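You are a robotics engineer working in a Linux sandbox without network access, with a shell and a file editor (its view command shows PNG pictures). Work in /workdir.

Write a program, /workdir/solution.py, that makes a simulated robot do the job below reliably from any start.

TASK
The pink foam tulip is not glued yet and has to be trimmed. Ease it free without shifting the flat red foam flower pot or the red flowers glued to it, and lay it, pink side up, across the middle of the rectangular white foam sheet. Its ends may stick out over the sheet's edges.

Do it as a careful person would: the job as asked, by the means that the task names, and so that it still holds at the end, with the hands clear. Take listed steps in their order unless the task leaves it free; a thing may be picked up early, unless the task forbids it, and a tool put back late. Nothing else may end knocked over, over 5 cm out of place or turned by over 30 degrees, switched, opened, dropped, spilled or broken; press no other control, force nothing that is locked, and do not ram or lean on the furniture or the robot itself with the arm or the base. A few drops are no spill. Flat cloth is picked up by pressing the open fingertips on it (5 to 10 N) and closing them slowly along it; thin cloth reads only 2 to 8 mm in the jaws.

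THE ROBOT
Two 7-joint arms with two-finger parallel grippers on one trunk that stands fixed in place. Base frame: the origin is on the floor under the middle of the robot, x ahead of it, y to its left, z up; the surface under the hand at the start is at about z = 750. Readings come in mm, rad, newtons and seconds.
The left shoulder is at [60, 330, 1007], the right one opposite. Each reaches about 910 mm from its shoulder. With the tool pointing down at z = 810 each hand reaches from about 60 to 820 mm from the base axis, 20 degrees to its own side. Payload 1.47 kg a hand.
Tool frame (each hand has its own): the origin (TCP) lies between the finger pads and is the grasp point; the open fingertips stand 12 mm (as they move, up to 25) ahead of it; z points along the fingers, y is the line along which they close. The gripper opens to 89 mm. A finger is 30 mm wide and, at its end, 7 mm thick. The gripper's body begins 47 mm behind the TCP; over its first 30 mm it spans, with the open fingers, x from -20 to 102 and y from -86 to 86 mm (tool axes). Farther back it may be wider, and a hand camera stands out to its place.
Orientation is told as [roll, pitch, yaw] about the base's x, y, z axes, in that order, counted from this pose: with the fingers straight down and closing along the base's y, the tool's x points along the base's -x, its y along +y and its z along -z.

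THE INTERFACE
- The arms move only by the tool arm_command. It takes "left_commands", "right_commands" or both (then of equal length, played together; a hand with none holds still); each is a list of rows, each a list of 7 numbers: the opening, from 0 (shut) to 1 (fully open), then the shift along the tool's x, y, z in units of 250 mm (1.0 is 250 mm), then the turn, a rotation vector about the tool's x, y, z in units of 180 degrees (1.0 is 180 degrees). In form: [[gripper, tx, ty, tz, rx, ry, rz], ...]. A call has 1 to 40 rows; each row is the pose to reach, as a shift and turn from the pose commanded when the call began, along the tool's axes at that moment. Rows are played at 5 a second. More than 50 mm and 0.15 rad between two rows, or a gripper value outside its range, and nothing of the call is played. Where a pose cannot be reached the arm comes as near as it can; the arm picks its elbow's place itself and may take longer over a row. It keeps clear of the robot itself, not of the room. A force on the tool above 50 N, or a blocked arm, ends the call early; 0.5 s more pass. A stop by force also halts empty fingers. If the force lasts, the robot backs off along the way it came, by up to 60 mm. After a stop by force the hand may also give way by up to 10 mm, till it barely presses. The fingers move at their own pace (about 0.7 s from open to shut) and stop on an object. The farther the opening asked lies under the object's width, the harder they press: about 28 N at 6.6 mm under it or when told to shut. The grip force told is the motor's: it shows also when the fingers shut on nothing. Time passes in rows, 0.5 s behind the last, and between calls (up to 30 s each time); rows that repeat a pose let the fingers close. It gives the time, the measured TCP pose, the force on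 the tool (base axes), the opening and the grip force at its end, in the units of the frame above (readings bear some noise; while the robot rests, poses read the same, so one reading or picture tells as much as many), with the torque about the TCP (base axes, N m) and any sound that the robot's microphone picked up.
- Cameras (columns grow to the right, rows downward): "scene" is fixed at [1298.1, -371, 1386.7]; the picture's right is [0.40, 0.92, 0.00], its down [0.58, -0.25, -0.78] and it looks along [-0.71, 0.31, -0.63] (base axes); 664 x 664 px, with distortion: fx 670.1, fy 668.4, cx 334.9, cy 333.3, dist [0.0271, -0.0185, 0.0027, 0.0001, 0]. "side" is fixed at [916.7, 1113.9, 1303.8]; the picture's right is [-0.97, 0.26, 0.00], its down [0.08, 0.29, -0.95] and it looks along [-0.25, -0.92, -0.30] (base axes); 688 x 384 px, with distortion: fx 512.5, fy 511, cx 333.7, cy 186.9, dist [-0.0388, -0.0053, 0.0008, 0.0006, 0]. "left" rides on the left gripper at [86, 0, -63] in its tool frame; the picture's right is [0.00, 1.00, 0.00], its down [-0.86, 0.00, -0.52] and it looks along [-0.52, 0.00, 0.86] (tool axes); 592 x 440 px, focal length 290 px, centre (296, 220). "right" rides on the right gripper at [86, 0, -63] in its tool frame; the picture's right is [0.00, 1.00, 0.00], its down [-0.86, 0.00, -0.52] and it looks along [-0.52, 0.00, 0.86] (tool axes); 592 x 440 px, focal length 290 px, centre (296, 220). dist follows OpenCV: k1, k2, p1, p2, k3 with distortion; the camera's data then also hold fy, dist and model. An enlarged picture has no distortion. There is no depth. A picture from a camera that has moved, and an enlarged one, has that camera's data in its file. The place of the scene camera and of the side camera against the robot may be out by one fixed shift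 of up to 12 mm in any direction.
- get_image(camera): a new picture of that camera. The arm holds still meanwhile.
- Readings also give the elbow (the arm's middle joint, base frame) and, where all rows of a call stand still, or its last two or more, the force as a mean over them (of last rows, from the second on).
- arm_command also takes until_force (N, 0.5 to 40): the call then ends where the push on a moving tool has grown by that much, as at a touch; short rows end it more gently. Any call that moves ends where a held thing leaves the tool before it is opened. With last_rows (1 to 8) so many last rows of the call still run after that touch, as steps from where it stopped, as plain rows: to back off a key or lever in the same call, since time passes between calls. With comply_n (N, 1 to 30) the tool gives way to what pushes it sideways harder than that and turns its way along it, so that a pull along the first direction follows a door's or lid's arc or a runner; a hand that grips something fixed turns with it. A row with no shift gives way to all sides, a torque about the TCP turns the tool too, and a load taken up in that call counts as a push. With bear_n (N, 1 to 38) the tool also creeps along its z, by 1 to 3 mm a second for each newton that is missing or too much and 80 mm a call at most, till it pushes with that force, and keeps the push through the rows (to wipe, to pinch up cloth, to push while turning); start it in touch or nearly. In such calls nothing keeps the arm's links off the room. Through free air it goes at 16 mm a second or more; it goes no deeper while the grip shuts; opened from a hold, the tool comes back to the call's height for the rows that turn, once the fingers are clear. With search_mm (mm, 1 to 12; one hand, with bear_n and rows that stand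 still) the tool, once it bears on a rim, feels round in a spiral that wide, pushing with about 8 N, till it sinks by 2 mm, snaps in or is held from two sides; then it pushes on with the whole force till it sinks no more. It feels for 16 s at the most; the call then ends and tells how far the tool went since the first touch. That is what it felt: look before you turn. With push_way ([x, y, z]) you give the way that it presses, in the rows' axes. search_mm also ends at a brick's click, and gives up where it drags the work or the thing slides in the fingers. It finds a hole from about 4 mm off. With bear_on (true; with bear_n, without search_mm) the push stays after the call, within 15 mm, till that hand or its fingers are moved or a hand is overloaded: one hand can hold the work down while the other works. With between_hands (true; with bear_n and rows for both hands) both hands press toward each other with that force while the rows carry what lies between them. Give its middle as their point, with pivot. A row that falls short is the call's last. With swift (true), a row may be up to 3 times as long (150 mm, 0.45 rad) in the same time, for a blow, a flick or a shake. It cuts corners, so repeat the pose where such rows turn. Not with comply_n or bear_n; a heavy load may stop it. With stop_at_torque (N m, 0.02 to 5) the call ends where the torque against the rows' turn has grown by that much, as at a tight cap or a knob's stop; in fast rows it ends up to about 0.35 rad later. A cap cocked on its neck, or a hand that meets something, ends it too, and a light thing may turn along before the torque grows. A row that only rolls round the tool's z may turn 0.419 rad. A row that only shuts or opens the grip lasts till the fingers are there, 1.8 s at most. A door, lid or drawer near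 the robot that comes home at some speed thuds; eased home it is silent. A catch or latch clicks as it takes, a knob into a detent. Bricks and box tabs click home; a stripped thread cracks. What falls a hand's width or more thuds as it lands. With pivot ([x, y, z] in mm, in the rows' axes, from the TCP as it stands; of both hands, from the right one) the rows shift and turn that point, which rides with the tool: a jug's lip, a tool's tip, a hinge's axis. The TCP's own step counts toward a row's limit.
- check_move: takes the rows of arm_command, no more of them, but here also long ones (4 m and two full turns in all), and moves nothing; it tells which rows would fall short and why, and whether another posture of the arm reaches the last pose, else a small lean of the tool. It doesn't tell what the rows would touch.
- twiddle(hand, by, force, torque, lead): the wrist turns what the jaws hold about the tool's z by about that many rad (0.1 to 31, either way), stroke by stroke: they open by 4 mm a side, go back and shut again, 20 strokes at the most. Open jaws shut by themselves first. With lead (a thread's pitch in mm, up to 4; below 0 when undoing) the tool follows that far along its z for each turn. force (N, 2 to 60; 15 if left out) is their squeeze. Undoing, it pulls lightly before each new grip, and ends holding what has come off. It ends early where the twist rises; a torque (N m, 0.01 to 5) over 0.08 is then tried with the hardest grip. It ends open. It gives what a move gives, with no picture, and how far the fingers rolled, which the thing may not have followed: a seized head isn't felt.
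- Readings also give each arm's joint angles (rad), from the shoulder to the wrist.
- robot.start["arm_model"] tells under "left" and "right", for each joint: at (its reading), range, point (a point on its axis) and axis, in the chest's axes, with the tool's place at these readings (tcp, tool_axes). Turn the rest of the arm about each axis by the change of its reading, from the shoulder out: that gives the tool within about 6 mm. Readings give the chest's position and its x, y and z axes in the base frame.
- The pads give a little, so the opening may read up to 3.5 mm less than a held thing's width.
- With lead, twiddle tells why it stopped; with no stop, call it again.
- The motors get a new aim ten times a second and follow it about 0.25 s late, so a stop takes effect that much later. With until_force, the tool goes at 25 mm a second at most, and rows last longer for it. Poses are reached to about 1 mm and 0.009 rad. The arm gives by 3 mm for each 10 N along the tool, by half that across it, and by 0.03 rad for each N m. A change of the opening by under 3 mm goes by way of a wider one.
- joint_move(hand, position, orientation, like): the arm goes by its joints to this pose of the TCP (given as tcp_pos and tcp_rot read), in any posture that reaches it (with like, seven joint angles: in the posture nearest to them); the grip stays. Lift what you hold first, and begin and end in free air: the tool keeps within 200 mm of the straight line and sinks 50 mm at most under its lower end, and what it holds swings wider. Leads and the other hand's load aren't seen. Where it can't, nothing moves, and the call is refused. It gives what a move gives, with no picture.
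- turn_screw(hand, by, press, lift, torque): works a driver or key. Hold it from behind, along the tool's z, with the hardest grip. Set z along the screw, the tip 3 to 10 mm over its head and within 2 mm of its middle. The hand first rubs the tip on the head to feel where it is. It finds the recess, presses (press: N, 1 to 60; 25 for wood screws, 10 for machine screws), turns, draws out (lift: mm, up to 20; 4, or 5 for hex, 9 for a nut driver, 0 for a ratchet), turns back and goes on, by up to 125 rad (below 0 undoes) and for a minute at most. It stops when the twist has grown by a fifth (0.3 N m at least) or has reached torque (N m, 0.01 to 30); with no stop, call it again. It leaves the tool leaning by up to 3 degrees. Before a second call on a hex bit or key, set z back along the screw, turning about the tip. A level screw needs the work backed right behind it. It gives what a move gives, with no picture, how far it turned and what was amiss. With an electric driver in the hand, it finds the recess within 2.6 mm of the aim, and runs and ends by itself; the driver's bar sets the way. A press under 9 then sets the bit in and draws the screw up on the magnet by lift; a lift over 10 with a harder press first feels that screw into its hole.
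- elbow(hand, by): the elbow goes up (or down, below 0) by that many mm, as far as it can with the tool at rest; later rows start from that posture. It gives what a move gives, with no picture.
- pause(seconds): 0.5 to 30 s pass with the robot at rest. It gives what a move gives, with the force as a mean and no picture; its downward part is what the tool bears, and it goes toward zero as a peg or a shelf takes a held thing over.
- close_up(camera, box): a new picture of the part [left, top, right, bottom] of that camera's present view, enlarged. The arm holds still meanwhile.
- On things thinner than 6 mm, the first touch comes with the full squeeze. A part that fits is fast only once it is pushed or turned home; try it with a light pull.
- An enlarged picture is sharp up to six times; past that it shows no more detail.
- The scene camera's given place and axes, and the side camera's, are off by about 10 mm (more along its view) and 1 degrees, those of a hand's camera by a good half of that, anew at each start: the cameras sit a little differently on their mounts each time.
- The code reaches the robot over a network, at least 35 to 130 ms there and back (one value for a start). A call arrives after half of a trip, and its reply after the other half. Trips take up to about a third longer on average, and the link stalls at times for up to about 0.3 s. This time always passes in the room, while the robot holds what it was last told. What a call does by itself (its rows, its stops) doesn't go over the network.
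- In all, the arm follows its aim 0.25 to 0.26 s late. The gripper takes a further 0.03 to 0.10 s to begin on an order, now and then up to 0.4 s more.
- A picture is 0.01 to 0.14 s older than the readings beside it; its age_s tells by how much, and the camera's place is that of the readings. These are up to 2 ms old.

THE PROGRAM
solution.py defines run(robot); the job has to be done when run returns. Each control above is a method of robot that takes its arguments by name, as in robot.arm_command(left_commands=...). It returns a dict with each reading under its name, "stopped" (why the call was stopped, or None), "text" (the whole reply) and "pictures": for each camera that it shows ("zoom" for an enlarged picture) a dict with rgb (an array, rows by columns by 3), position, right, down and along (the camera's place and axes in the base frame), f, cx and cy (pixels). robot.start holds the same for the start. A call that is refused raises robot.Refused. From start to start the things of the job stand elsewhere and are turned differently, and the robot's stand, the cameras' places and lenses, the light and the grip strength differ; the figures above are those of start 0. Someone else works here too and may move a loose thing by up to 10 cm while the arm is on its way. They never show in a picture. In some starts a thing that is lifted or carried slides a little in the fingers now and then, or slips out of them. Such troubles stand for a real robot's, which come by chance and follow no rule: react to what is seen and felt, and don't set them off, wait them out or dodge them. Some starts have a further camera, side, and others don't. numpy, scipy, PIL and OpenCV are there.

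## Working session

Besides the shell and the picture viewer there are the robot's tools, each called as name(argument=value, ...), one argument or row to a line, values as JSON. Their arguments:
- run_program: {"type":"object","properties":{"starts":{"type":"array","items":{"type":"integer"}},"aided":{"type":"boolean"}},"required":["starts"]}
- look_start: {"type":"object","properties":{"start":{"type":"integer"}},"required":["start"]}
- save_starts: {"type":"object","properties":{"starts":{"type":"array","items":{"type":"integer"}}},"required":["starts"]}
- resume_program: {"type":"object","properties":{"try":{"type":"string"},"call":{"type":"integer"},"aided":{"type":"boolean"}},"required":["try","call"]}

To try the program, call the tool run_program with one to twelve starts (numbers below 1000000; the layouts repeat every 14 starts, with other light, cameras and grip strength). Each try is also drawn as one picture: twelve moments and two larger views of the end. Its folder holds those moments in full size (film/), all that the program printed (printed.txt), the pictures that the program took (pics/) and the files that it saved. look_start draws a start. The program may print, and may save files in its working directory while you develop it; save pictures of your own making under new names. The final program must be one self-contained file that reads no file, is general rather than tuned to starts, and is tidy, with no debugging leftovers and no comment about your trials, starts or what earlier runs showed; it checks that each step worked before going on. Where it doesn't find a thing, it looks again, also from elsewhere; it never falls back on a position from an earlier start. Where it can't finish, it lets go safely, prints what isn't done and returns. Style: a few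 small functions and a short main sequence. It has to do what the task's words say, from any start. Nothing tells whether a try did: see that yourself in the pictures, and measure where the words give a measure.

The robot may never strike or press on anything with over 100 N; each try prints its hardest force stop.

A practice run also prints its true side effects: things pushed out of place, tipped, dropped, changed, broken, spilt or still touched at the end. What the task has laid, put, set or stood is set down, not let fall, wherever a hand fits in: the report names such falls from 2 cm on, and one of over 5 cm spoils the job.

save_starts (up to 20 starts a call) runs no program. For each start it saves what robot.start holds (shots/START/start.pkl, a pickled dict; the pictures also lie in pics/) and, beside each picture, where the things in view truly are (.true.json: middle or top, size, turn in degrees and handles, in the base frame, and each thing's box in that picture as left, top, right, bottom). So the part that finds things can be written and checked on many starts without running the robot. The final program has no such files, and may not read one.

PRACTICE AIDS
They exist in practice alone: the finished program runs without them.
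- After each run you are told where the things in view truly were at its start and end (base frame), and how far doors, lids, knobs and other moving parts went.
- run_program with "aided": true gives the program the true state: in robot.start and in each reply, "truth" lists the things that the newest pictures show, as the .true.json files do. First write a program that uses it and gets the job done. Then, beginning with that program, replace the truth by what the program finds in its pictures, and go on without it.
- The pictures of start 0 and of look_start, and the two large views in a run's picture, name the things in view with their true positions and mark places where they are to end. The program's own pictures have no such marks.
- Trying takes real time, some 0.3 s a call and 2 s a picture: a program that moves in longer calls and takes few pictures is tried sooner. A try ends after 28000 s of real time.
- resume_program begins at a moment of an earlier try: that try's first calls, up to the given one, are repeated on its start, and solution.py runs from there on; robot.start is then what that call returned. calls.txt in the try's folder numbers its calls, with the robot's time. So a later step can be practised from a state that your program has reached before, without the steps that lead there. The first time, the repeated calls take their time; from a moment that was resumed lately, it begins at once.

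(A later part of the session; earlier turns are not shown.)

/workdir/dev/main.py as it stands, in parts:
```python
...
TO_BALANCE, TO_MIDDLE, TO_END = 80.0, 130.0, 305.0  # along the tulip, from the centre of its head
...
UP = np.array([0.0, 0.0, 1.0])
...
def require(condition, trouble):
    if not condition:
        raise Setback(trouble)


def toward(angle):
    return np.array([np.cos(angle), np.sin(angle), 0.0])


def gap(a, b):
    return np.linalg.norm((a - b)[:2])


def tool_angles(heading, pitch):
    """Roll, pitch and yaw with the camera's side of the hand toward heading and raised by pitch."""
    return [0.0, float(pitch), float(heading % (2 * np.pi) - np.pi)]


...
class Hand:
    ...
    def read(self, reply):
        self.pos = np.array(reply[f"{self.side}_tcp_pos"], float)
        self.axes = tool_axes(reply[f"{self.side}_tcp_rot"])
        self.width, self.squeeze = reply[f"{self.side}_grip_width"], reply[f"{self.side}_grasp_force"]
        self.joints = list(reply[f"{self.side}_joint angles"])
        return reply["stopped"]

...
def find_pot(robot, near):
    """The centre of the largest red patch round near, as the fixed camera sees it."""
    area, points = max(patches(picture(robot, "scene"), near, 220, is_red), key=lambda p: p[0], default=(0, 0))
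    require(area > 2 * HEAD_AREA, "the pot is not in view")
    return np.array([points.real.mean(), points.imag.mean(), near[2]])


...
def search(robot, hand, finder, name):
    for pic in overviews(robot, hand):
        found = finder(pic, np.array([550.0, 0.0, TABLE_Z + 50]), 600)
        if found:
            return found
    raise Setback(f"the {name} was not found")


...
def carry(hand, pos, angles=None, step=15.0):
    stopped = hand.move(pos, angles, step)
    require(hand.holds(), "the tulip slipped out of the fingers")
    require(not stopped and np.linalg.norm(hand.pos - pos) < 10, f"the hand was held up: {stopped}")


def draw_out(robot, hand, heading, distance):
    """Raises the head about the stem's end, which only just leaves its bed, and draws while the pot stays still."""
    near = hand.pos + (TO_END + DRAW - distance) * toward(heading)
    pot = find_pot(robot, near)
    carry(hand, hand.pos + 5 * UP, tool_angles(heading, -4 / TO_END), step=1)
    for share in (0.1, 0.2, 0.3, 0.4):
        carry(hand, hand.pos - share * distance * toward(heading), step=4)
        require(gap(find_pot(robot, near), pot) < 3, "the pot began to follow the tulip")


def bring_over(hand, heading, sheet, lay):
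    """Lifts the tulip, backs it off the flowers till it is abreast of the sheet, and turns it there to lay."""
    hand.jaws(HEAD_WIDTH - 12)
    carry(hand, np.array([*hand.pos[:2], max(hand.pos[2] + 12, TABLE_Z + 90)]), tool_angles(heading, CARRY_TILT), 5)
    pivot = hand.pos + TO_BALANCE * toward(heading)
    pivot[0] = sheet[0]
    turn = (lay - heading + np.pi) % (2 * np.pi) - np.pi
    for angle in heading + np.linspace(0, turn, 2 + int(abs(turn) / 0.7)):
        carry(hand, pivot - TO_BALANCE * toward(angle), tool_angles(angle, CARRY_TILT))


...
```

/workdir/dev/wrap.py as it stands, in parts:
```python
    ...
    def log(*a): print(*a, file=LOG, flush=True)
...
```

```bash
cd /workdir; python3 - <<'E'
s=open('dev/main.py').read()
old=s[s.index("    carry(hand, hand.pos + 5 * UP, tool_angles(heading, -4"):s.index("def bring_over")]
new='''    origin = hand.pos
    for drawn in np.linspace(0, distance, 2 + int(distance / 20)):
        rise = 4 + drawn / 12
        carry(hand, origin + rise * UP - drawn * toward(heading), tool_angles(heading, (1.5 - rise) / TO_END), step=3)
        require(gap(find_pot(robot, near), pot) < 3, "the pot began to follow the tulip")


'''
open('dev/main.py','w').write(s.replace(old,new))
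E
cat dev/main.py dev/wrap.py > solution.py
cat > dev/summ.py <<'E'
import sys,re,glob,numpy as np
for d in sorted(glob.glob(f'runs/{sys.argv[1]}_start*'),key=lambda d:int(d.split('start')[1])):
    L=open(d+'/log.txt').read()
    g=lambda n:np.array([[float(x) for x in m] for m in re.findall(r'\|'+n+r' (\S+) (\S+) (\S+) y(\S+) t(\S+)',L)])
    T,P,S=g('lip'),g('pot'),g('eet')
    o=d.split('_')[1]
    if len(T) and len(P) and len(S):
        o+=f' end-sheet {(T[-1,:3]-S[-1,:3]).astype(int)} tilt {T[-1,4]:.0f} maxtilt {T[:,4].max():.0f} pot {(P[-1,:4]-P[0,:4]).astype(int)} sheet {(S[-1,[0,1,3]]-S[0,[0,1,3]]).astype(int)}'
        m=re.search(r'measure_head \[(.*?)\]',L)
        if m: o+=f' headerr {np.round(np.array(m.group(1).split(),float)-T[0,:3]-[-131,4,7]).astype(int)}'
    print(o,'JM',L.count(' JM '),[l[6:90] for l in L.splitlines() if l.startswith('PRINT')] if 'Setback' in L or 'Done' not in L else re.search(r'up, (\d+ mm)',L).group(1))
E
```

```text
(no output)
```

run_program(
  starts=[1,3,4,6,7,9,10,11,14,16,19,20],
  aided=true,
)

```text
start 1: the program ran to its end; ended at 81 s after 61 calls; force stops 0; side effects: none; picture: runs/009_start1/film.png
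truly, at the start (base frame, mm): foam tulip middle [771.0, -95.0, 807.0], turned 90.0 degrees; small foam sheet middle [348.0, 36.0, 756.0], turned 136.0 degrees; foam flower pot middle [961.0, -134.0, 801.0], turned 90.0 degrees; foam offcut middle [628.0, 133.0, 789.0], turned 2.0 degrees; foam offcut middle [629.0, 251.0, 819.0], turned 96.0 degrees; foam offcut middle [672.0, 128.0, 823.0], turned 94.0 degrees; foam offcut middle [654.0, 228.0, 810.0], turned 144.0 degrees; foam offcut middle [681.0, 122.0, 806.0], turned 67.0 degrees; foam offcut middle [642.0, 317.0, 786.0], turned 65.0 degrees; foam offcut middle [728.0, 257.0, 828.0], turned 121.0 degrees; foam offcut middle [730.0, 238.0, 806.0], turned 101.0 degrees; foam scrap middle [690.0, 307.0, 793.0], turned 102.0 degrees; foam bar middle [681.0, 328.0, 795.0], turned 29.0 degrees; foam flower middle [785.0, -16.0, 791.0], turned 90.0 degrees; foam leaf middle [747.0, 67.0, 785.0], turned 126.0 degrees; foam leaf middle [756.0, 160.0, 786.0], turned 177.0 degrees
truly, at the end (base frame, mm): foam tulip middle [339.0, 30.0, 769.0], turned 161.0 degrees; small foam sheet middle [348.0, 36.0, 756.0], turned 136.0 degrees; foam flower pot middle [961.0, -134.0, 801.0], turned 90.0 degrees; foam offcut middle [629.0, 251.0, 819.0], turned 96.0 degrees; foam offcut middle [628.0, 133.0, 789.0], turned 2.0 degrees; foam offcut middle [654.0, 228.0, 810.0], turned 144.0 degrees; foam offcut middle [672.0, 128.0, 823.0], turned 94.0 degrees; foam offcut middle [681.0, 122.0, 806.0], turned 67.0 degrees; foam offcut middle [642.0, 317.0, 786.0], turned 65.0 degrees; foam bar middle [681.0, 328.0, 795.0], turned 29.0 degrees; foam scrap middle [690.0, 307.0, 793.0], turned 102.0 degrees; foam offcut middle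 [728.0, 257.0, 828.0], turned 121.0 degrees; foam flower middle [759.0, -145.0, 791.0], turned 90.0 degrees; foam offcut middle [730.0, 238.0, 806.0], turned 101.0 degrees; foam flower middle [760.0, -223.0, 791.0], turned 90.0 degrees
Done: the tulip lies pink side up, 11 mm from the sheet's middle.

start 3: the program ran to its end; ended at 82 s after 61 calls; force stops 0; side effects: none; picture: runs/009_start3/film.png
truly, at the start (base frame, mm): foam tulip middle [771.0, -95.0, 807.0], turned 90.0 degrees; small foam sheet middle [345.0, -14.0, 756.0], turned -20.0 degrees; foam flower pot middle [961.0, -134.0, 801.0], turned 90.0 degrees; foam offcut middle [628.0, 133.0, 789.0], turned 2.0 degrees; foam offcut middle [629.0, 251.0, 819.0], turned 96.0 degrees; foam offcut middle [672.0, 128.0, 823.0], turned 94.0 degrees; foam offcut middle [654.0, 228.0, 810.0], turned 144.0 degrees; foam offcut middle [681.0, 122.0, 806.0], turned 67.0 degrees; foam offcut middle [642.0, 317.0, 786.0], turned 65.0 degrees
truly, at the end (base frame, mm): foam tulip middle [328.0, -20.0, 769.0], turned 167.0 degrees; small foam sheet middle [345.0, -14.0, 756.0], turned -21.0 degrees; foam flower pot middle [960.0, -134.0, 801.0], turned 90.0 degrees; foam offcut middle [628.0, 133.0, 789.0], turned 2.0 degrees; foam offcut middle [629.0, 251.0, 819.0], turned 96.0 degrees; foam offcut middle [672.0, 128.0, 823.0], turned 94.0 degrees; foam offcut middle [654.0, 228.0, 810.0], turned 144.0 degrees; foam offcut middle [681.0, 122.0, 806.0], turned 67.0 degrees; foam offcut middle [642.0, 317.0, 786.0], turned 65.0 degrees; foam flower middle [760.0, -224.0, 791.0], turned 90.0 degrees; foam offcut middle [728.0, 257.0, 828.0], turned 121.0 degrees; foam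 bar middle [681.0, 328.0, 795.0], turned 29.0 degrees; foam flower middle [758.0, -146.0, 791.0], turned 90.0 degrees
Done: the tulip lies pink side up, 10 mm from the sheet's middle.

start 4: the program ran to its end; ended at 82 s after 62 calls; force stops 0; side effects: none; picture: runs/009_start4/film.png
truly, at the start (base frame, mm): foam tulip middle [771.0, -145.0, 807.0], turned 90.0 degrees; small foam sheet middle [390.0, 128.0, 756.0], turned 174.0 degrees; foam flower pot middle [961.0, -183.0, 801.0], turned 90.0 degrees; foam offcut middle [629.0, 201.0, 819.0], turned 96.0 degrees; foam offcut middle [628.0, 83.0, 789.0], turned 3.0 degrees; foam offcut middle [654.0, 179.0, 810.0], turned 144.0 degrees; foam offcut middle [672.0, 79.0, 823.0], turned 94.0 degrees; foam offcut middle [681.0, 72.0, 806.0], turned 67.0 degrees; foam offcut middle [642.0, 267.0, 786.0], turned 65.0 degrees; foam offcut middle [728.0, 207.0, 828.0], turned 121.0 degrees; foam bar middle [681.0, 278.0, 795.0], turned 29.0 degrees; foam scrap middle [689.0, 257.0, 793.0], turned 102.0 degrees; foam offcut middle [730.0, 188.0, 806.0], turned 101.0 degrees; foam offcut middle [742.0, 198.0, 790.0], turned 55.0 degrees; foam leaf middle [756.0, 110.0, 786.0], turned 177.0 degrees; foam leaf middle [747.0, 17.0, 785.0], turned 126.0 degrees
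truly, at the end (base frame, mm): foam tulip middle [375.0, 128.0, 769.0], turned -179.0 degrees; small foam sheet middle [390.0, 129.0, 756.0], turned 174.0 degrees; foam flower pot middle [961.0, -183.0, 801.0], turned 90.0 degrees; foam offcut middle [629.0, 201.0, 819.0], turned 96.0 degrees; foam offcut middle [642.0, 267.0, 786.0], turned 65.0 degrees; foam offcut middle [654.0, 179.0, 810.0], turned 144.0 degrees; foam bar middle [681.0, 278.0, 795.0], turned 29.0 degrees; foam flower middle [757.0, -117.0, 791.0], turned 90.0 degrees; foam flower middle [759.0, -195.0, 791.0], turned 90.0 degrees; foam offcut middle [628.0, 83.0, 789.0], turned 3.0 degrees; foam scrap middle [689.0, 257.0, 793.0], turned 102.0 degrees; foam sheet offcut middle [624.0, 432.0, 766.0], turned 102.0 degrees; foam offcut middle [672.0, 79.0, 823.0], turned 94.0 degrees; foam offcut middle [728.0, 207.0, 828.0], turned 121.0 degrees; foam offcut middle [681.0, 72.0, 806.0], turned 67.0 degrees; foam flower middle [761.0, -273.0, 791.0], turned 90.0 degrees
Done: the tulip lies pink side up, 6 mm from the sheet's middle.

start 6: the program ran to its end; ended at 124 s after 95 calls; force stops 0; side effects: none; picture: runs/009_start6/film.png
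truly, at the start (base frame, mm): foam tulip middle [771.0, -45.0, 807.0], turned 90.0 degrees; small foam sheet middle [375.0, -47.0, 757.0], turned -57.0 degrees; foam flower pot middle [961.0, -83.0, 801.0], turned 90.0 degrees; foam flower middle [761.0, -173.0, 791.0], turned 90.0 degrees; foam offcut middle [628.0, 183.0, 789.0], turned 3.0 degrees; foam offcut middle [672.0, 179.0, 823.0], turned 94.0 degrees; wooden box lid middle [650.0, -476.0, 819.0], turned to -0.0 degrees (shut 0.0, open 100.0); foam offcut middle [629.0, 301.0, 819.0], turned 96.0 degrees; foam flower middle [759.0, -95.0, 791.0], turned 90.0 degrees; foam offcut middle [681.0, 172.0, 806.0], turned 67.0 degrees; foam offcut middle [654.0, 279.0, 810.0], turned 144.0 degrees; wooden box middle [650.0, -476.0, 781.0], turned 85.0 degrees; foam flower middle [805.0, -213.0, 791.0], turned 90.0 degrees; foam flower middle [756.0, -17.0, 791.0], turned 90.0 degrees
truly, at the end (base frame, mm): foam tulip middle [369.0, -56.0, 770.0], turned -148.0 degrees; small foam sheet middle [375.0, -47.0, 757.0], turned -57.0 degrees; foam flower pot middle [960.0, -81.0, 801.0], turned 90.0 degrees; wooden box lid middle [650.0, -476.0, 819.0], turned to -0.0 degrees (shut 0.0, open 100.0); foam flower middle [760.0, -172.0, 791.0], turned 90.0 degrees; foam offcut middle [628.0, 183.0, 789.0], turned 3.0 degrees; wooden box middle [650.0, -476.0, 781.0], turned 85.0 degrees; foam offcut middle [672.0, 179.0, 823.0], turned 94.0 degrees; foam flower middle [758.0, -94.0, 791.0], turned 90.0 degrees; foam offcut middle [629.0, 301.0, 819.0], turned 96.0 degrees; foam offcut middle [681.0, 172.0, 806.0], turned 67.0 degrees; foam flower middle [805.0, -211.0, 791.0], turned 90.0 degrees; foam offcut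 middle [654.0, 279.0, 810.0], turned 144.0 degrees; foam flower middle [755.0, -16.0, 791.0], turned 90.0 degrees; foam flower middle [783.0, 35.0, 791.0], turned 90.0 degrees; foam leaf middle [747.0, 117.0, 785.0], turned 126.0 degrees
truly, parts that move: wooden box lid turns from 0 (shut) to 100 (open) degrees: -0 at the start, -0 to -0 on the way, -0 at the end
Setback: the pot began to follow the tulip.
Done: the tulip lies pink side up, 7 mm from the sheet's middle.

start 7: the program ran to its end; ended at 81 s after 61 calls; force stops 0; side effects: none; picture: runs/009_start7/film.png
truly, at the start (base frame, mm): foam tulip middle [771.0, -145.0, 807.0], turned 90.0 degrees; small foam sheet middle [398.0, -21.0, 757.0], turned -42.0 degrees; foam flower pot middle [961.0, -183.0, 801.0], turned 90.0 degrees; foam offcut middle [629.0, 201.0, 819.0], turned 96.0 degrees; foam offcut middle [628.0, 83.0, 789.0], turned 3.0 degrees; foam offcut middle [672.0, 79.0, 823.0], turned 94.0 degrees; foam offcut middle [654.0, 179.0, 810.0], turned 144.0 degrees; foam offcut middle [681.0, 72.0, 806.0], turned 67.0 degrees; foam offcut middle [642.0, 267.0, 786.0], turned 65.0 degrees; foam offcut middle [728.0, 207.0, 828.0], turned 121.0 degrees; foam scrap middle [689.0, 257.0, 793.0], turned 102.0 degrees; foam bar middle [681.0, 278.0, 795.0], turned 29.0 degrees; foam offcut middle [730.0, 188.0, 806.0], turned 101.0 degrees; foam offcut middle [742.0, 198.0, 790.0], turned 55.0 degrees; foam leaf middle [756.0, 110.0, 786.0], turned 177.0 degrees; foam leaf middle [747.0, 17.0, 785.0], turned 126.0 degrees
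truly, at the end (base frame, mm): foam tulip middle [384.0, -27.0, 770.0], turned 161.0 degrees; small foam sheet middle [398.0, -21.0, 757.0], turned -42.0 degrees; foam flower pot middle [961.0, -183.0, 801.0], turned 90.0 degrees; foam offcut middle [629.0, 201.0, 819.0], turned 96.0 degrees; foam offcut middle [628.0, 83.0, 789.0], turned 3.0 degrees; foam offcut middle [672.0, 79.0, 823.0], turned 94.0 degrees; foam offcut middle [654.0, 179.0, 810.0], turned 144.0 degrees; foam offcut middle [681.0, 72.0, 806.0], turned 67.0 degrees; foam offcut middle [642.0, 267.0, 786.0], turned 65.0 degrees; foam offcut middle [728.0, 207.0, 828.0], turned 121.0 degrees; foam bar middle [681.0, 278.0, 795.0], turned 29.0 degrees; foam scrap middle [689.0, 257.0, 793.0], turned 102.0 degrees; foam offcut middle [730.0, 188.0, 806.0], turned 101.0 degrees; foam flower middle [759.0, -195.0, 791.0], turned 90.0 degrees; foam flower middle [761.0, -273.0, 791.0], turned 90.0 degrees; foam offcut middle [742.0, 198.0, 790.0], turned 55.0 degrees
Done: the tulip lies pink side up, 11 mm from the sheet's middle.

start 9: the program ran to its end; ended at 85 s after 62 calls; force stops 0; side effects: none; picture: runs/009_start9/film.png
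truly, at the start (base frame, mm): foam tulip middle [771.0, -95.0, 807.0], turned 90.0 degrees; small foam sheet middle [354.0, 104.0, 756.0], turned 90.0 degrees; foam flower pot middle [961.0, -133.0, 801.0], turned 90.0 degrees; foam offcut middle [629.0, 251.0, 819.0], turned 96.0 degrees; foam flower middle [759.0, -145.0, 791.0], turned 90.0 degrees; foam flower middle [761.0, -223.0, 791.0], turned 90.0 degrees; foam offcut middle [654.0, 229.0, 810.0], turned 144.0 degrees; foam flower middle [756.0, -67.0, 791.0], turned 90.0 degrees; foam offcut middle [628.0, 133.0, 789.0], turned 3.0 degrees; foam offcut middle [672.0, 129.0, 823.0], turned 94.0 degrees; foam offcut middle [642.0, 317.0, 786.0], turned 65.0 degrees; foam offcut middle [681.0, 122.0, 806.0], turned 67.0 degrees; foam offcut middle [728.0, 257.0, 828.0], turned 121.0 degrees; foam bar middle [681.0, 328.0, 795.0], turned 29.0 degrees; foam scrap middle [689.0, 307.0, 793.0], turned 102.0 degrees; foam flower middle [805.0, -263.0, 791.0], turned 90.0 degrees
truly, at the end (base frame, mm): foam tulip middle [346.0, 104.0, 769.0], turned -174.0 degrees; small foam sheet middle [354.0, 104.0, 756.0], turned 90.0 degrees; foam flower pot middle [961.0, -133.0, 801.0], turned 90.0 degrees; foam offcut middle [629.0, 251.0, 819.0], turned 96.0 degrees; foam offcut middle [654.0, 229.0, 810.0], turned 144.0 degrees; foam offcut middle [642.0, 317.0, 786.0], turned 65.0 degrees; foam offcut middle [628.0, 133.0, 789.0], turned 3.0 degrees; foam flower middle [759.0, -145.0, 791.0], turned 90.0 degrees; foam flower middle [757.0, -67.0, 791.0], turned 90.0 degrees; foam offcut middle [672.0, 129.0, 823.0], turned 94.0 degrees; foam flower middle [761.0, -223.0, 791.0], turned 90.0 degrees; foam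 bar middle [681.0, 328.0, 795.0], turned 29.0 degrees; foam scrap middle [689.0, 307.0, 793.0], turned 102.0 degrees; foam offcut middle [681.0, 122.0, 806.0], turned 67.0 degrees; foam offcut middle [728.0, 257.0, 828.0], turned 121.0 degrees; foam offcut middle [730.0, 238.0, 806.0], turned 101.0 degrees
Done: the tulip lies pink side up, 8 mm from the sheet's middle.

start 10: the program ran to its end; ended at 86 s after 62 calls; force stops 0; side effects: none; picture: runs/009_start10/film.png
truly, at the start (base frame, mm): foam tulip middle [771.0, -95.0, 807.0], turned 90.0 degrees; small foam sheet middle [366.0, 118.0, 756.0], turned -95.0 degrees; foam flower pot middle [961.0, -133.0, 801.0], turned 90.0 degrees; foam offcut middle [629.0, 251.0, 819.0], turned 96.0 degrees; foam offcut middle [628.0, 133.0, 789.0], turned 3.0 degrees; foam offcut middle [654.0, 229.0, 810.0], turned 144.0 degrees; foam offcut middle [672.0, 129.0, 823.0], turned 94.0 degrees; foam offcut middle [681.0, 122.0, 806.0], turned 67.0 degrees; foam offcut middle [642.0, 317.0, 786.0], turned 65.0 degrees; foam offcut middle [728.0, 257.0, 828.0], turned 121.0 degrees; foam bar middle [681.0, 328.0, 795.0], turned 29.0 degrees; foam scrap middle [689.0, 307.0, 793.0], turned 102.0 degrees; foam offcut middle [730.0, 238.0, 806.0], turned 101.0 degrees; foam flower middle [759.0, -145.0, 791.0], turned 90.0 degrees; foam offcut middle [742.0, 248.0, 790.0], turned 55.0 degrees; foam flower middle [756.0, -67.0, 791.0], turned 90.0 degrees
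truly, at the end (base frame, mm): foam tulip middle [353.0, 114.0, 769.0], turned -179.0 degrees; small foam sheet middle [366.0, 118.0, 756.0], turned -95.0 degrees; foam flower pot middle [961.0, -133.0, 801.0], turned 90.0 degrees; foam offcut middle [629.0, 251.0, 819.0], turned 96.0 degrees; foam offcut middle [654.0, 229.0, 810.0], turned 144.0 degrees; foam offcut middle [642.0, 317.0, 786.0], turned 65.0 degrees; foam offcut middle [628.0, 133.0, 789.0], turned 3.0 degrees; foam offcut middle [672.0, 129.0, 823.0], turned 94.0 degrees; foam flower middle [759.0, -145.0, 791.0], turned 90.0 degrees; foam bar middle [681.0, 328.0, 795.0], turned 29.0 degrees; foam flower middle [756.0, -67.0, 791.0], turned 90.0 degrees; foam scrap middle [689.0, 307.0, 793.0], turned 102.0 degrees; foam flower middle [761.0, -223.0, 791.0], turned 90.0 degrees; foam offcut middle [681.0, 122.0, 806.0], turned 67.0 degrees; foam offcut middle [728.0, 257.0, 828.0], turned 121.0 degrees; foam offcut middle [730.0, 238.0, 806.0], turned 101.0 degrees
Done: the tulip lies pink side up, 5 mm from the sheet's middle.

start 11: the program ran to its end; ended at 340 s after 256 calls; force stops 0; side effects: foam tulip was let fall 3 cm into its place; picture: runs/009_start11/film.png
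truly, at the start (base frame, mm): foam tulip middle [771.0, -45.0, 807.0], turned 90.0 degrees; small foam sheet middle [340.0, 212.0, 756.0], turned -15.0 degrees; foam flower pot middle [961.0, -83.0, 801.0], turned 90.0 degrees; foam offcut middle [629.0, 301.0, 819.0], turned 96.0 degrees; foam offcut middle [654.0, 279.0, 810.0], turned 144.0 degrees; foam offcut middle [642.0, 367.0, 786.0], turned 65.0 degrees; foam bar middle [681.0, 378.0, 795.0], turned 29.0 degrees; foam flower middle [759.0, -95.0, 791.0], turned 90.0 degrees; foam offcut middle [728.0, 307.0, 828.0], turned 121.0 degrees; foam scrap middle [689.0, 357.0, 793.0], turned 102.0 degrees; foam flower middle [756.0, -17.0, 791.0], turned 90.0 degrees; foam offcut middle [672.0, 179.0, 823.0], turned 94.0 degrees; foam offcut middle [628.0, 183.0, 789.0], turned 3.0 degrees; foam flower middle [761.0, -173.0, 791.0], turned 90.0 degrees; foam offcut middle [730.0, 288.0, 806.0], turned 101.0 degrees; foam offcut middle [681.0, 172.0, 806.0], turned 67.0 degrees
truly, at the end (base frame, mm): foam tulip middle [329.0, 216.0, 769.0], turned 170.0 degrees; small foam sheet middle [341.0, 213.0, 756.0], turned -15.0 degrees; foam flower pot middle [961.0, -83.0, 801.0], turned 90.0 degrees; foam offcut middle [628.0, 183.0, 789.0], turned 3.0 degrees; foam offcut middle [629.0, 301.0, 819.0], turned 96.0 degrees; foam offcut middle [672.0, 179.0, 823.0], turned 94.0 degrees; foam offcut middle [642.0, 367.0, 786.0], turned 65.0 degrees; foam offcut middle [681.0, 172.0, 806.0], turned 67.0 degrees; foam offcut middle [654.0, 279.0, 810.0], turned 144.0 degrees; foam flower middle [756.0, -16.0, 791.0], turned 90.0 degrees; foam bar middle [681.0, 378.0, 795.0], turned 29.0 degrees; foam scrap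 middle [689.0, 357.0, 793.0], turned 102.0 degrees; foam sheet offcut middle [624.0, 532.0, 766.0], turned 102.0 degrees; foam flower middle [785.0, 35.0, 791.0], turned 90.0 degrees; foam flower middle [759.0, -95.0, 791.0], turned 90.0 degrees; foam offcut middle [728.0, 307.0, 828.0], turned 121.0 degrees
Setback: the hand was held up: None.
Setback: the tulip slipped out of the fingers.
Setback: the hand was held up: None.
Setback: the hand was held up: None.
Setback: the hand was held up: None.
Setback: the hand was held up: None.
Not done: the tulip does not lie across the middle of the sheet.

start 14: the program ran to its end; ended at 86 s after 62 calls; force stops 0; side effects: none; picture: runs/009_start14/film.png
truly, at the start (base frame, mm): foam tulip middle [771.0, -45.0, 807.0], turned 90.0 degrees; small foam sheet middle [407.0, -2.0, 757.0], turned -79.0 degrees; foam flower pot middle [961.0, -83.0, 801.0], turned 90.0 degrees; foam offcut middle [628.0, 183.0, 789.0], turned 3.0 degrees; foam offcut middle [672.0, 179.0, 823.0], turned 94.0 degrees; foam offcut middle [629.0, 301.0, 819.0], turned 96.0 degrees; foam flower middle [761.0, -173.0, 791.0], turned 90.0 degrees; foam offcut middle [681.0, 172.0, 806.0], turned 67.0 degrees; foam flower middle [759.0, -95.0, 791.0], turned 90.0 degrees; foam offcut middle [654.0, 279.0, 810.0], turned 144.0 degrees; wooden box lid middle [650.0, -476.0, 819.0], turned to -0.0 degrees (shut 0.0, open 100.0)
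truly, at the end (base frame, mm): foam tulip middle [398.0, 7.0, 770.0], turned -164.0 degrees; small foam sheet middle [407.0, -2.0, 757.0], turned -79.0 degrees; foam flower pot middle [961.0, -83.0, 801.0], turned 90.0 degrees; foam offcut middle [628.0, 183.0, 789.0], turned 3.0 degrees; foam offcut middle [672.0, 179.0, 823.0], turned 94.0 degrees; foam offcut middle [629.0, 301.0, 819.0], turned 96.0 degrees; foam flower middle [761.0, -173.0, 791.0], turned 90.0 degrees; foam offcut middle [681.0, 172.0, 806.0], turned 67.0 degrees; foam offcut middle [654.0, 279.0, 810.0], turned 144.0 degrees; foam flower middle [759.0, -95.0, 791.0], turned 90.0 degrees; wooden box lid middle [650.0, -476.0, 819.0], turned to -0.0 degrees (shut 0.0, open 100.0); foam flower middle [805.0, -213.0, 791.0], turned 90.0 degrees; wooden box middle [650.0, -476.0, 781.0], turned 85.0 degrees; foam flower middle [756.0, -17.0, 791.0], turned 90.0 degrees; foam offcut middle [642.0, 367.0, 786.0], turned 65.0 degrees; foam offcut middle [728.0, 307.0, 828.0], turned 121.0 degrees
truly, parts that move: wooden box lid turns from 0 (shut) to 100 (open) degrees: -0 at the start, -0 to -0 on the way, -0 at the end
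Done: the tulip lies pink side up, 17 mm from the sheet's middle.

start 16: the program ran to its end; ended at 91 s after 62 calls; force stops 0; side effects: none; picture: runs/009_start16/film.png
truly, at the start (base frame, mm): foam tulip middle [771.0, -145.0, 807.0], turned 90.0 degrees; small foam sheet middle [329.0, 223.0, 756.0], turned 171.0 degrees; foam flower pot middle [961.0, -183.0, 801.0], turned 90.0 degrees; foam offcut middle [629.0, 201.0, 819.0], turned 96.0 degrees; foam offcut middle [654.0, 179.0, 810.0], turned 144.0 degrees; foam offcut middle [642.0, 267.0, 786.0], turned 65.0 degrees; foam bar middle [681.0, 278.0, 795.0], turned 29.0 degrees; foam scrap middle [689.0, 257.0, 793.0], turned 102.0 degrees; foam offcut middle [628.0, 83.0, 789.0], turned 3.0 degrees; foam offcut middle [728.0, 207.0, 828.0], turned 121.0 degrees; foam offcut middle [672.0, 79.0, 823.0], turned 94.0 degrees; foam offcut middle [730.0, 188.0, 806.0], turned 101.0 degrees; foam offcut middle [681.0, 72.0, 806.0], turned 67.0 degrees; foam flower middle [759.0, -195.0, 791.0], turned 90.0 degrees; foam sheet offcut middle [624.0, 432.0, 766.0], turned 102.0 degrees; foam flower middle [756.0, -117.0, 791.0], turned 90.0 degrees
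truly, at the end (base frame, mm): foam tulip middle [314.0, 223.0, 769.0], turned 176.0 degrees; small foam sheet middle [329.0, 223.0, 756.0], turned 171.0 degrees; foam flower pot middle [961.0, -183.0, 801.0], turned 90.0 degrees; pot of red poster paint middle [300.0, 660.0, 771.0], turned 90.0 degrees; foam offcut middle [628.0, 83.0, 789.0], turned 3.0 degrees; foam sheet offcut middle [624.0, 432.0, 766.0], turned 102.0 degrees; foam offcut middle [629.0, 201.0, 819.0], turned 96.0 degrees; foam offcut middle [642.0, 267.0, 786.0], turned 65.0 degrees; unpainted foam flower head middle [469.0, 661.0, 759.0], turned 104.0 degrees; foam offcut middle [672.0, 79.0, 823.0], turned 94.0 degrees; foam offcut middle [681.0, 72.0, 806.0], turned 67.0 degrees; foam bar middle [681.0, 278.0, 795.0], turned 29.0 degrees; foam offcut middle [654.0, 179.0, 810.0], turned 144.0 degrees; foam scrap middle [689.0, 257.0, 793.0], turned 102.0 degrees; foam flower middle [757.0, -117.0, 791.0], turned 90.0 degrees
Done: the tulip lies pink side up, 6 mm from the sheet's middle.

start 19: the program ran to its end; ended at 132 s after 95 calls; force stops 0; side effects: none; picture: runs/009_start19/film.png
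truly, at the start (base frame, mm): foam tulip middle [771.0, -95.0, 807.0], turned 90.0 degrees; small foam sheet middle [364.0, 189.0, 756.0], turned 1.0 degrees; foam flower pot middle [961.0, -134.0, 801.0], turned 90.0 degrees; foam offcut middle [629.0, 251.0, 819.0], turned 96.0 degrees; foam offcut middle [628.0, 133.0, 789.0], turned 2.0 degrees; foam offcut middle [672.0, 128.0, 823.0], turned 94.0 degrees; foam offcut middle [654.0, 228.0, 810.0], turned 144.0 degrees; foam offcut middle [681.0, 122.0, 806.0], turned 67.0 degrees; foam flower middle [759.0, -146.0, 791.0], turned 90.0 degrees; foam flower middle [756.0, -67.0, 791.0], turned 90.0 degrees; foam flower middle [761.0, -224.0, 791.0], turned 90.0 degrees; foam offcut middle [642.0, 317.0, 786.0], turned 65.0 degrees
truly, at the end (base frame, mm): foam tulip middle [358.0, 182.0, 769.0], turned -173.0 degrees; small foam sheet middle [364.0, 190.0, 756.0], turned 1.0 degrees; foam flower pot middle [961.0, -134.0, 801.0], turned 90.0 degrees; foam offcut middle [629.0, 251.0, 819.0], turned 96.0 degrees; foam offcut middle [642.0, 317.0, 786.0], turned 65.0 degrees; foam offcut middle [654.0, 228.0, 810.0], turned 144.0 degrees; foam flower middle [756.0, -68.0, 791.0], turned 90.0 degrees; foam offcut middle [628.0, 133.0, 789.0], turned 2.0 degrees; foam flower middle [759.0, -146.0, 791.0], turned 90.0 degrees; foam bar middle [681.0, 328.0, 795.0], turned 29.0 degrees; foam offcut middle [672.0, 128.0, 823.0], turned 94.0 degrees; foam scrap middle [690.0, 307.0, 793.0], turned 102.0 degrees; foam sheet offcut middle [624.0, 481.0, 766.0], turned 102.0 degrees; foam offcut middle [681.0, 122.0, 806.0], turned 67.0 degrees; foam flower middle [785.0, -17.0, 791.0], turned 90.0 degrees; foam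 flower middle [761.0, -224.0, 791.0], turned 90.0 degrees
Setback: the tulip slipped out of the fingers.
Done: the tulip lies pink side up, 9 mm from the sheet's middle.

start 20: the program ran to its end; ended at 82 s after 63 calls; force stops 0; side effects: none; picture: runs/009_start20/film.png
truly, at the start (base frame, mm): foam tulip middle [771.0, -45.0, 807.0], turned 90.0 degrees; small foam sheet middle [375.0, -47.0, 757.0], turned -57.0 degrees; foam flower pot middle [961.0, -83.0, 801.0], turned 90.0 degrees; foam offcut middle [628.0, 183.0, 789.0], turned 3.0 degrees; foam offcut middle [672.0, 179.0, 823.0], turned 94.0 degrees; foam offcut middle [681.0, 172.0, 806.0], turned 67.0 degrees; foam offcut middle [629.0, 301.0, 819.0], turned 96.0 degrees; foam offcut middle [654.0, 279.0, 810.0], turned 144.0 degrees; foam flower middle [756.0, -17.0, 791.0], turned 90.0 degrees; foam flower middle [785.0, 34.0, 791.0], turned 90.0 degrees; foam leaf middle [747.0, 117.0, 785.0], turned 126.0 degrees; foam flower middle [759.0, -95.0, 791.0], turned 90.0 degrees; foam offcut middle [728.0, 307.0, 828.0], turned 121.0 degrees; foam crumb middle [768.0, 102.0, 784.0], turned 91.0 degrees; foam offcut middle [730.0, 288.0, 806.0], turned 101.0 degrees; foam leaf middle [756.0, 210.0, 786.0], turned 177.0 degrees
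truly, at the end (base frame, mm): foam tulip middle [374.0, -53.0, 770.0], turned -147.0 degrees; small foam sheet middle [375.0, -46.0, 757.0], turned -57.0 degrees; foam flower pot middle [961.0, -83.0, 801.0], turned 90.0 degrees; wooden box lid middle [650.0, -476.0, 819.0], turned to -0.0 degrees (shut 0.0, open 100.0); foam flower middle [761.0, -173.0, 791.0], turned 90.0 degrees; foam offcut middle [628.0, 183.0, 789.0], turned 3.0 degrees; wooden box middle [650.0, -476.0, 781.0], turned 85.0 degrees; foam offcut middle [672.0, 179.0, 823.0], turned 94.0 degrees; foam flower middle [759.0, -95.0, 791.0], turned 90.0 degrees; foam offcut middle [629.0, 301.0, 819.0], turned 96.0 degrees; foam offcut middle [681.0, 172.0, 806.0], turned 67.0 degrees; foam flower middle [804.0, -213.0, 791.0], turned 90.0 degrees; foam offcut middle [654.0, 279.0, 810.0], turned 144.0 degrees; foam flower middle [756.0, -17.0, 791.0], turned 90.0 degrees; foam flower middle [785.0, 34.0, 791.0], turned 90.0 degrees; foam leaf middle [747.0, 117.0, 785.0], turned 126.0 degrees
truly, parts that move: wooden box lid turns from 0 (shut) to 100 (open) degrees: -0 at the start, -0 to -0 on the way, -0 at the end
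Done: the tulip lies pink side up, 7 mm from the sheet's middle.
```

```bash
cd /workdir; python3 dev/summ.py 009
```

```text
start1 end-sheet [-9 -6 13] tilt 0 maxtilt 6 pot [0 0 0 0] sheet [0 0 0] headerr [ 4  0 -4] JM 0 11 mm
start3 end-sheet [-17  -6  13] tilt 0 maxtilt 6 pot [-1  0  0  0] sheet [ 0  0 -1] headerr [4 0 5] JM 0 10 mm
start4 end-sheet [-15  -1  13] tilt 0 maxtilt 6 pot [0 0 0 0] sheet [0 1 0] headerr [3 0 2] JM 0 6 mm
start6 end-sheet [-6 -9 13] tilt 0 maxtilt 6 pot [-1  2  0  0] sheet [0 0 0] headerr [3 0 4] JM 0 ['Setback: the pot began to follow the tulip.', "Done: the tulip lies pink side up, 7 mm from the sheet's middle."]
start7 end-sheet [-14  -6  13] tilt 1 maxtilt 6 pot [0 0 0 0] sheet [0 0 0] headerr [ 3  1 -4] JM 0 11 mm
start9 end-sheet [-8  0 13] tilt 0 maxtilt 6 pot [0 0 0 0] sheet [0 0 0] headerr [3 1 4] JM 0 8 mm
start10 end-sheet [-13  -4  13] tilt 0 maxtilt 6 pot [0 0 0 0] sheet [0 0 0] headerr [4 0 4] JM 0 5 mm
start11 end-sheet [-12   3  13] tilt 0 maxtilt 9 pot [0 0 0 0] sheet [1 1 0] headerr [4 0 0] JM 0 ['Setback: the hand was held up: None.', 'Setback: the tulip slipped out of the fingers.', 'Setback: the hand was held up: None.', 'Setback: the hand was held up: None.', 'Setback: the hand was held up: None.', 'Setback: the hand was held up: None.', 'Not done: the tulip does not lie across the middle of the sheet.']
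start14 end-sheet [-9  9 13] tilt 0 maxtilt 6 pot [0 0 0 0] sheet [0 0 0] headerr [3 0 3] JM 0 17 mm
start16 end-sheet [-15   0  13] tilt 0 maxtilt 6 pot [0 0 0 0] sheet [0 0 0] headerr [3 1 5] JM 0 6 mm
start19 end-sheet [-6 -8 13] tilt 0 maxtilt 6 pot [0 0 0 0] sheet [0 1 0] headerr [ 3 -1  4] JM 0 ['Setback: the tulip slipped out of the fingers.', "Done: the tulip lies pink side up, 9 mm from the sheet's middle."]
start20 end-sheet [-1 -7 13] tilt 0 maxtilt 6 pot [0 0 0 0] sheet [0 1 0] headerr [ 4  0 -6] JM 0 7 mm
```

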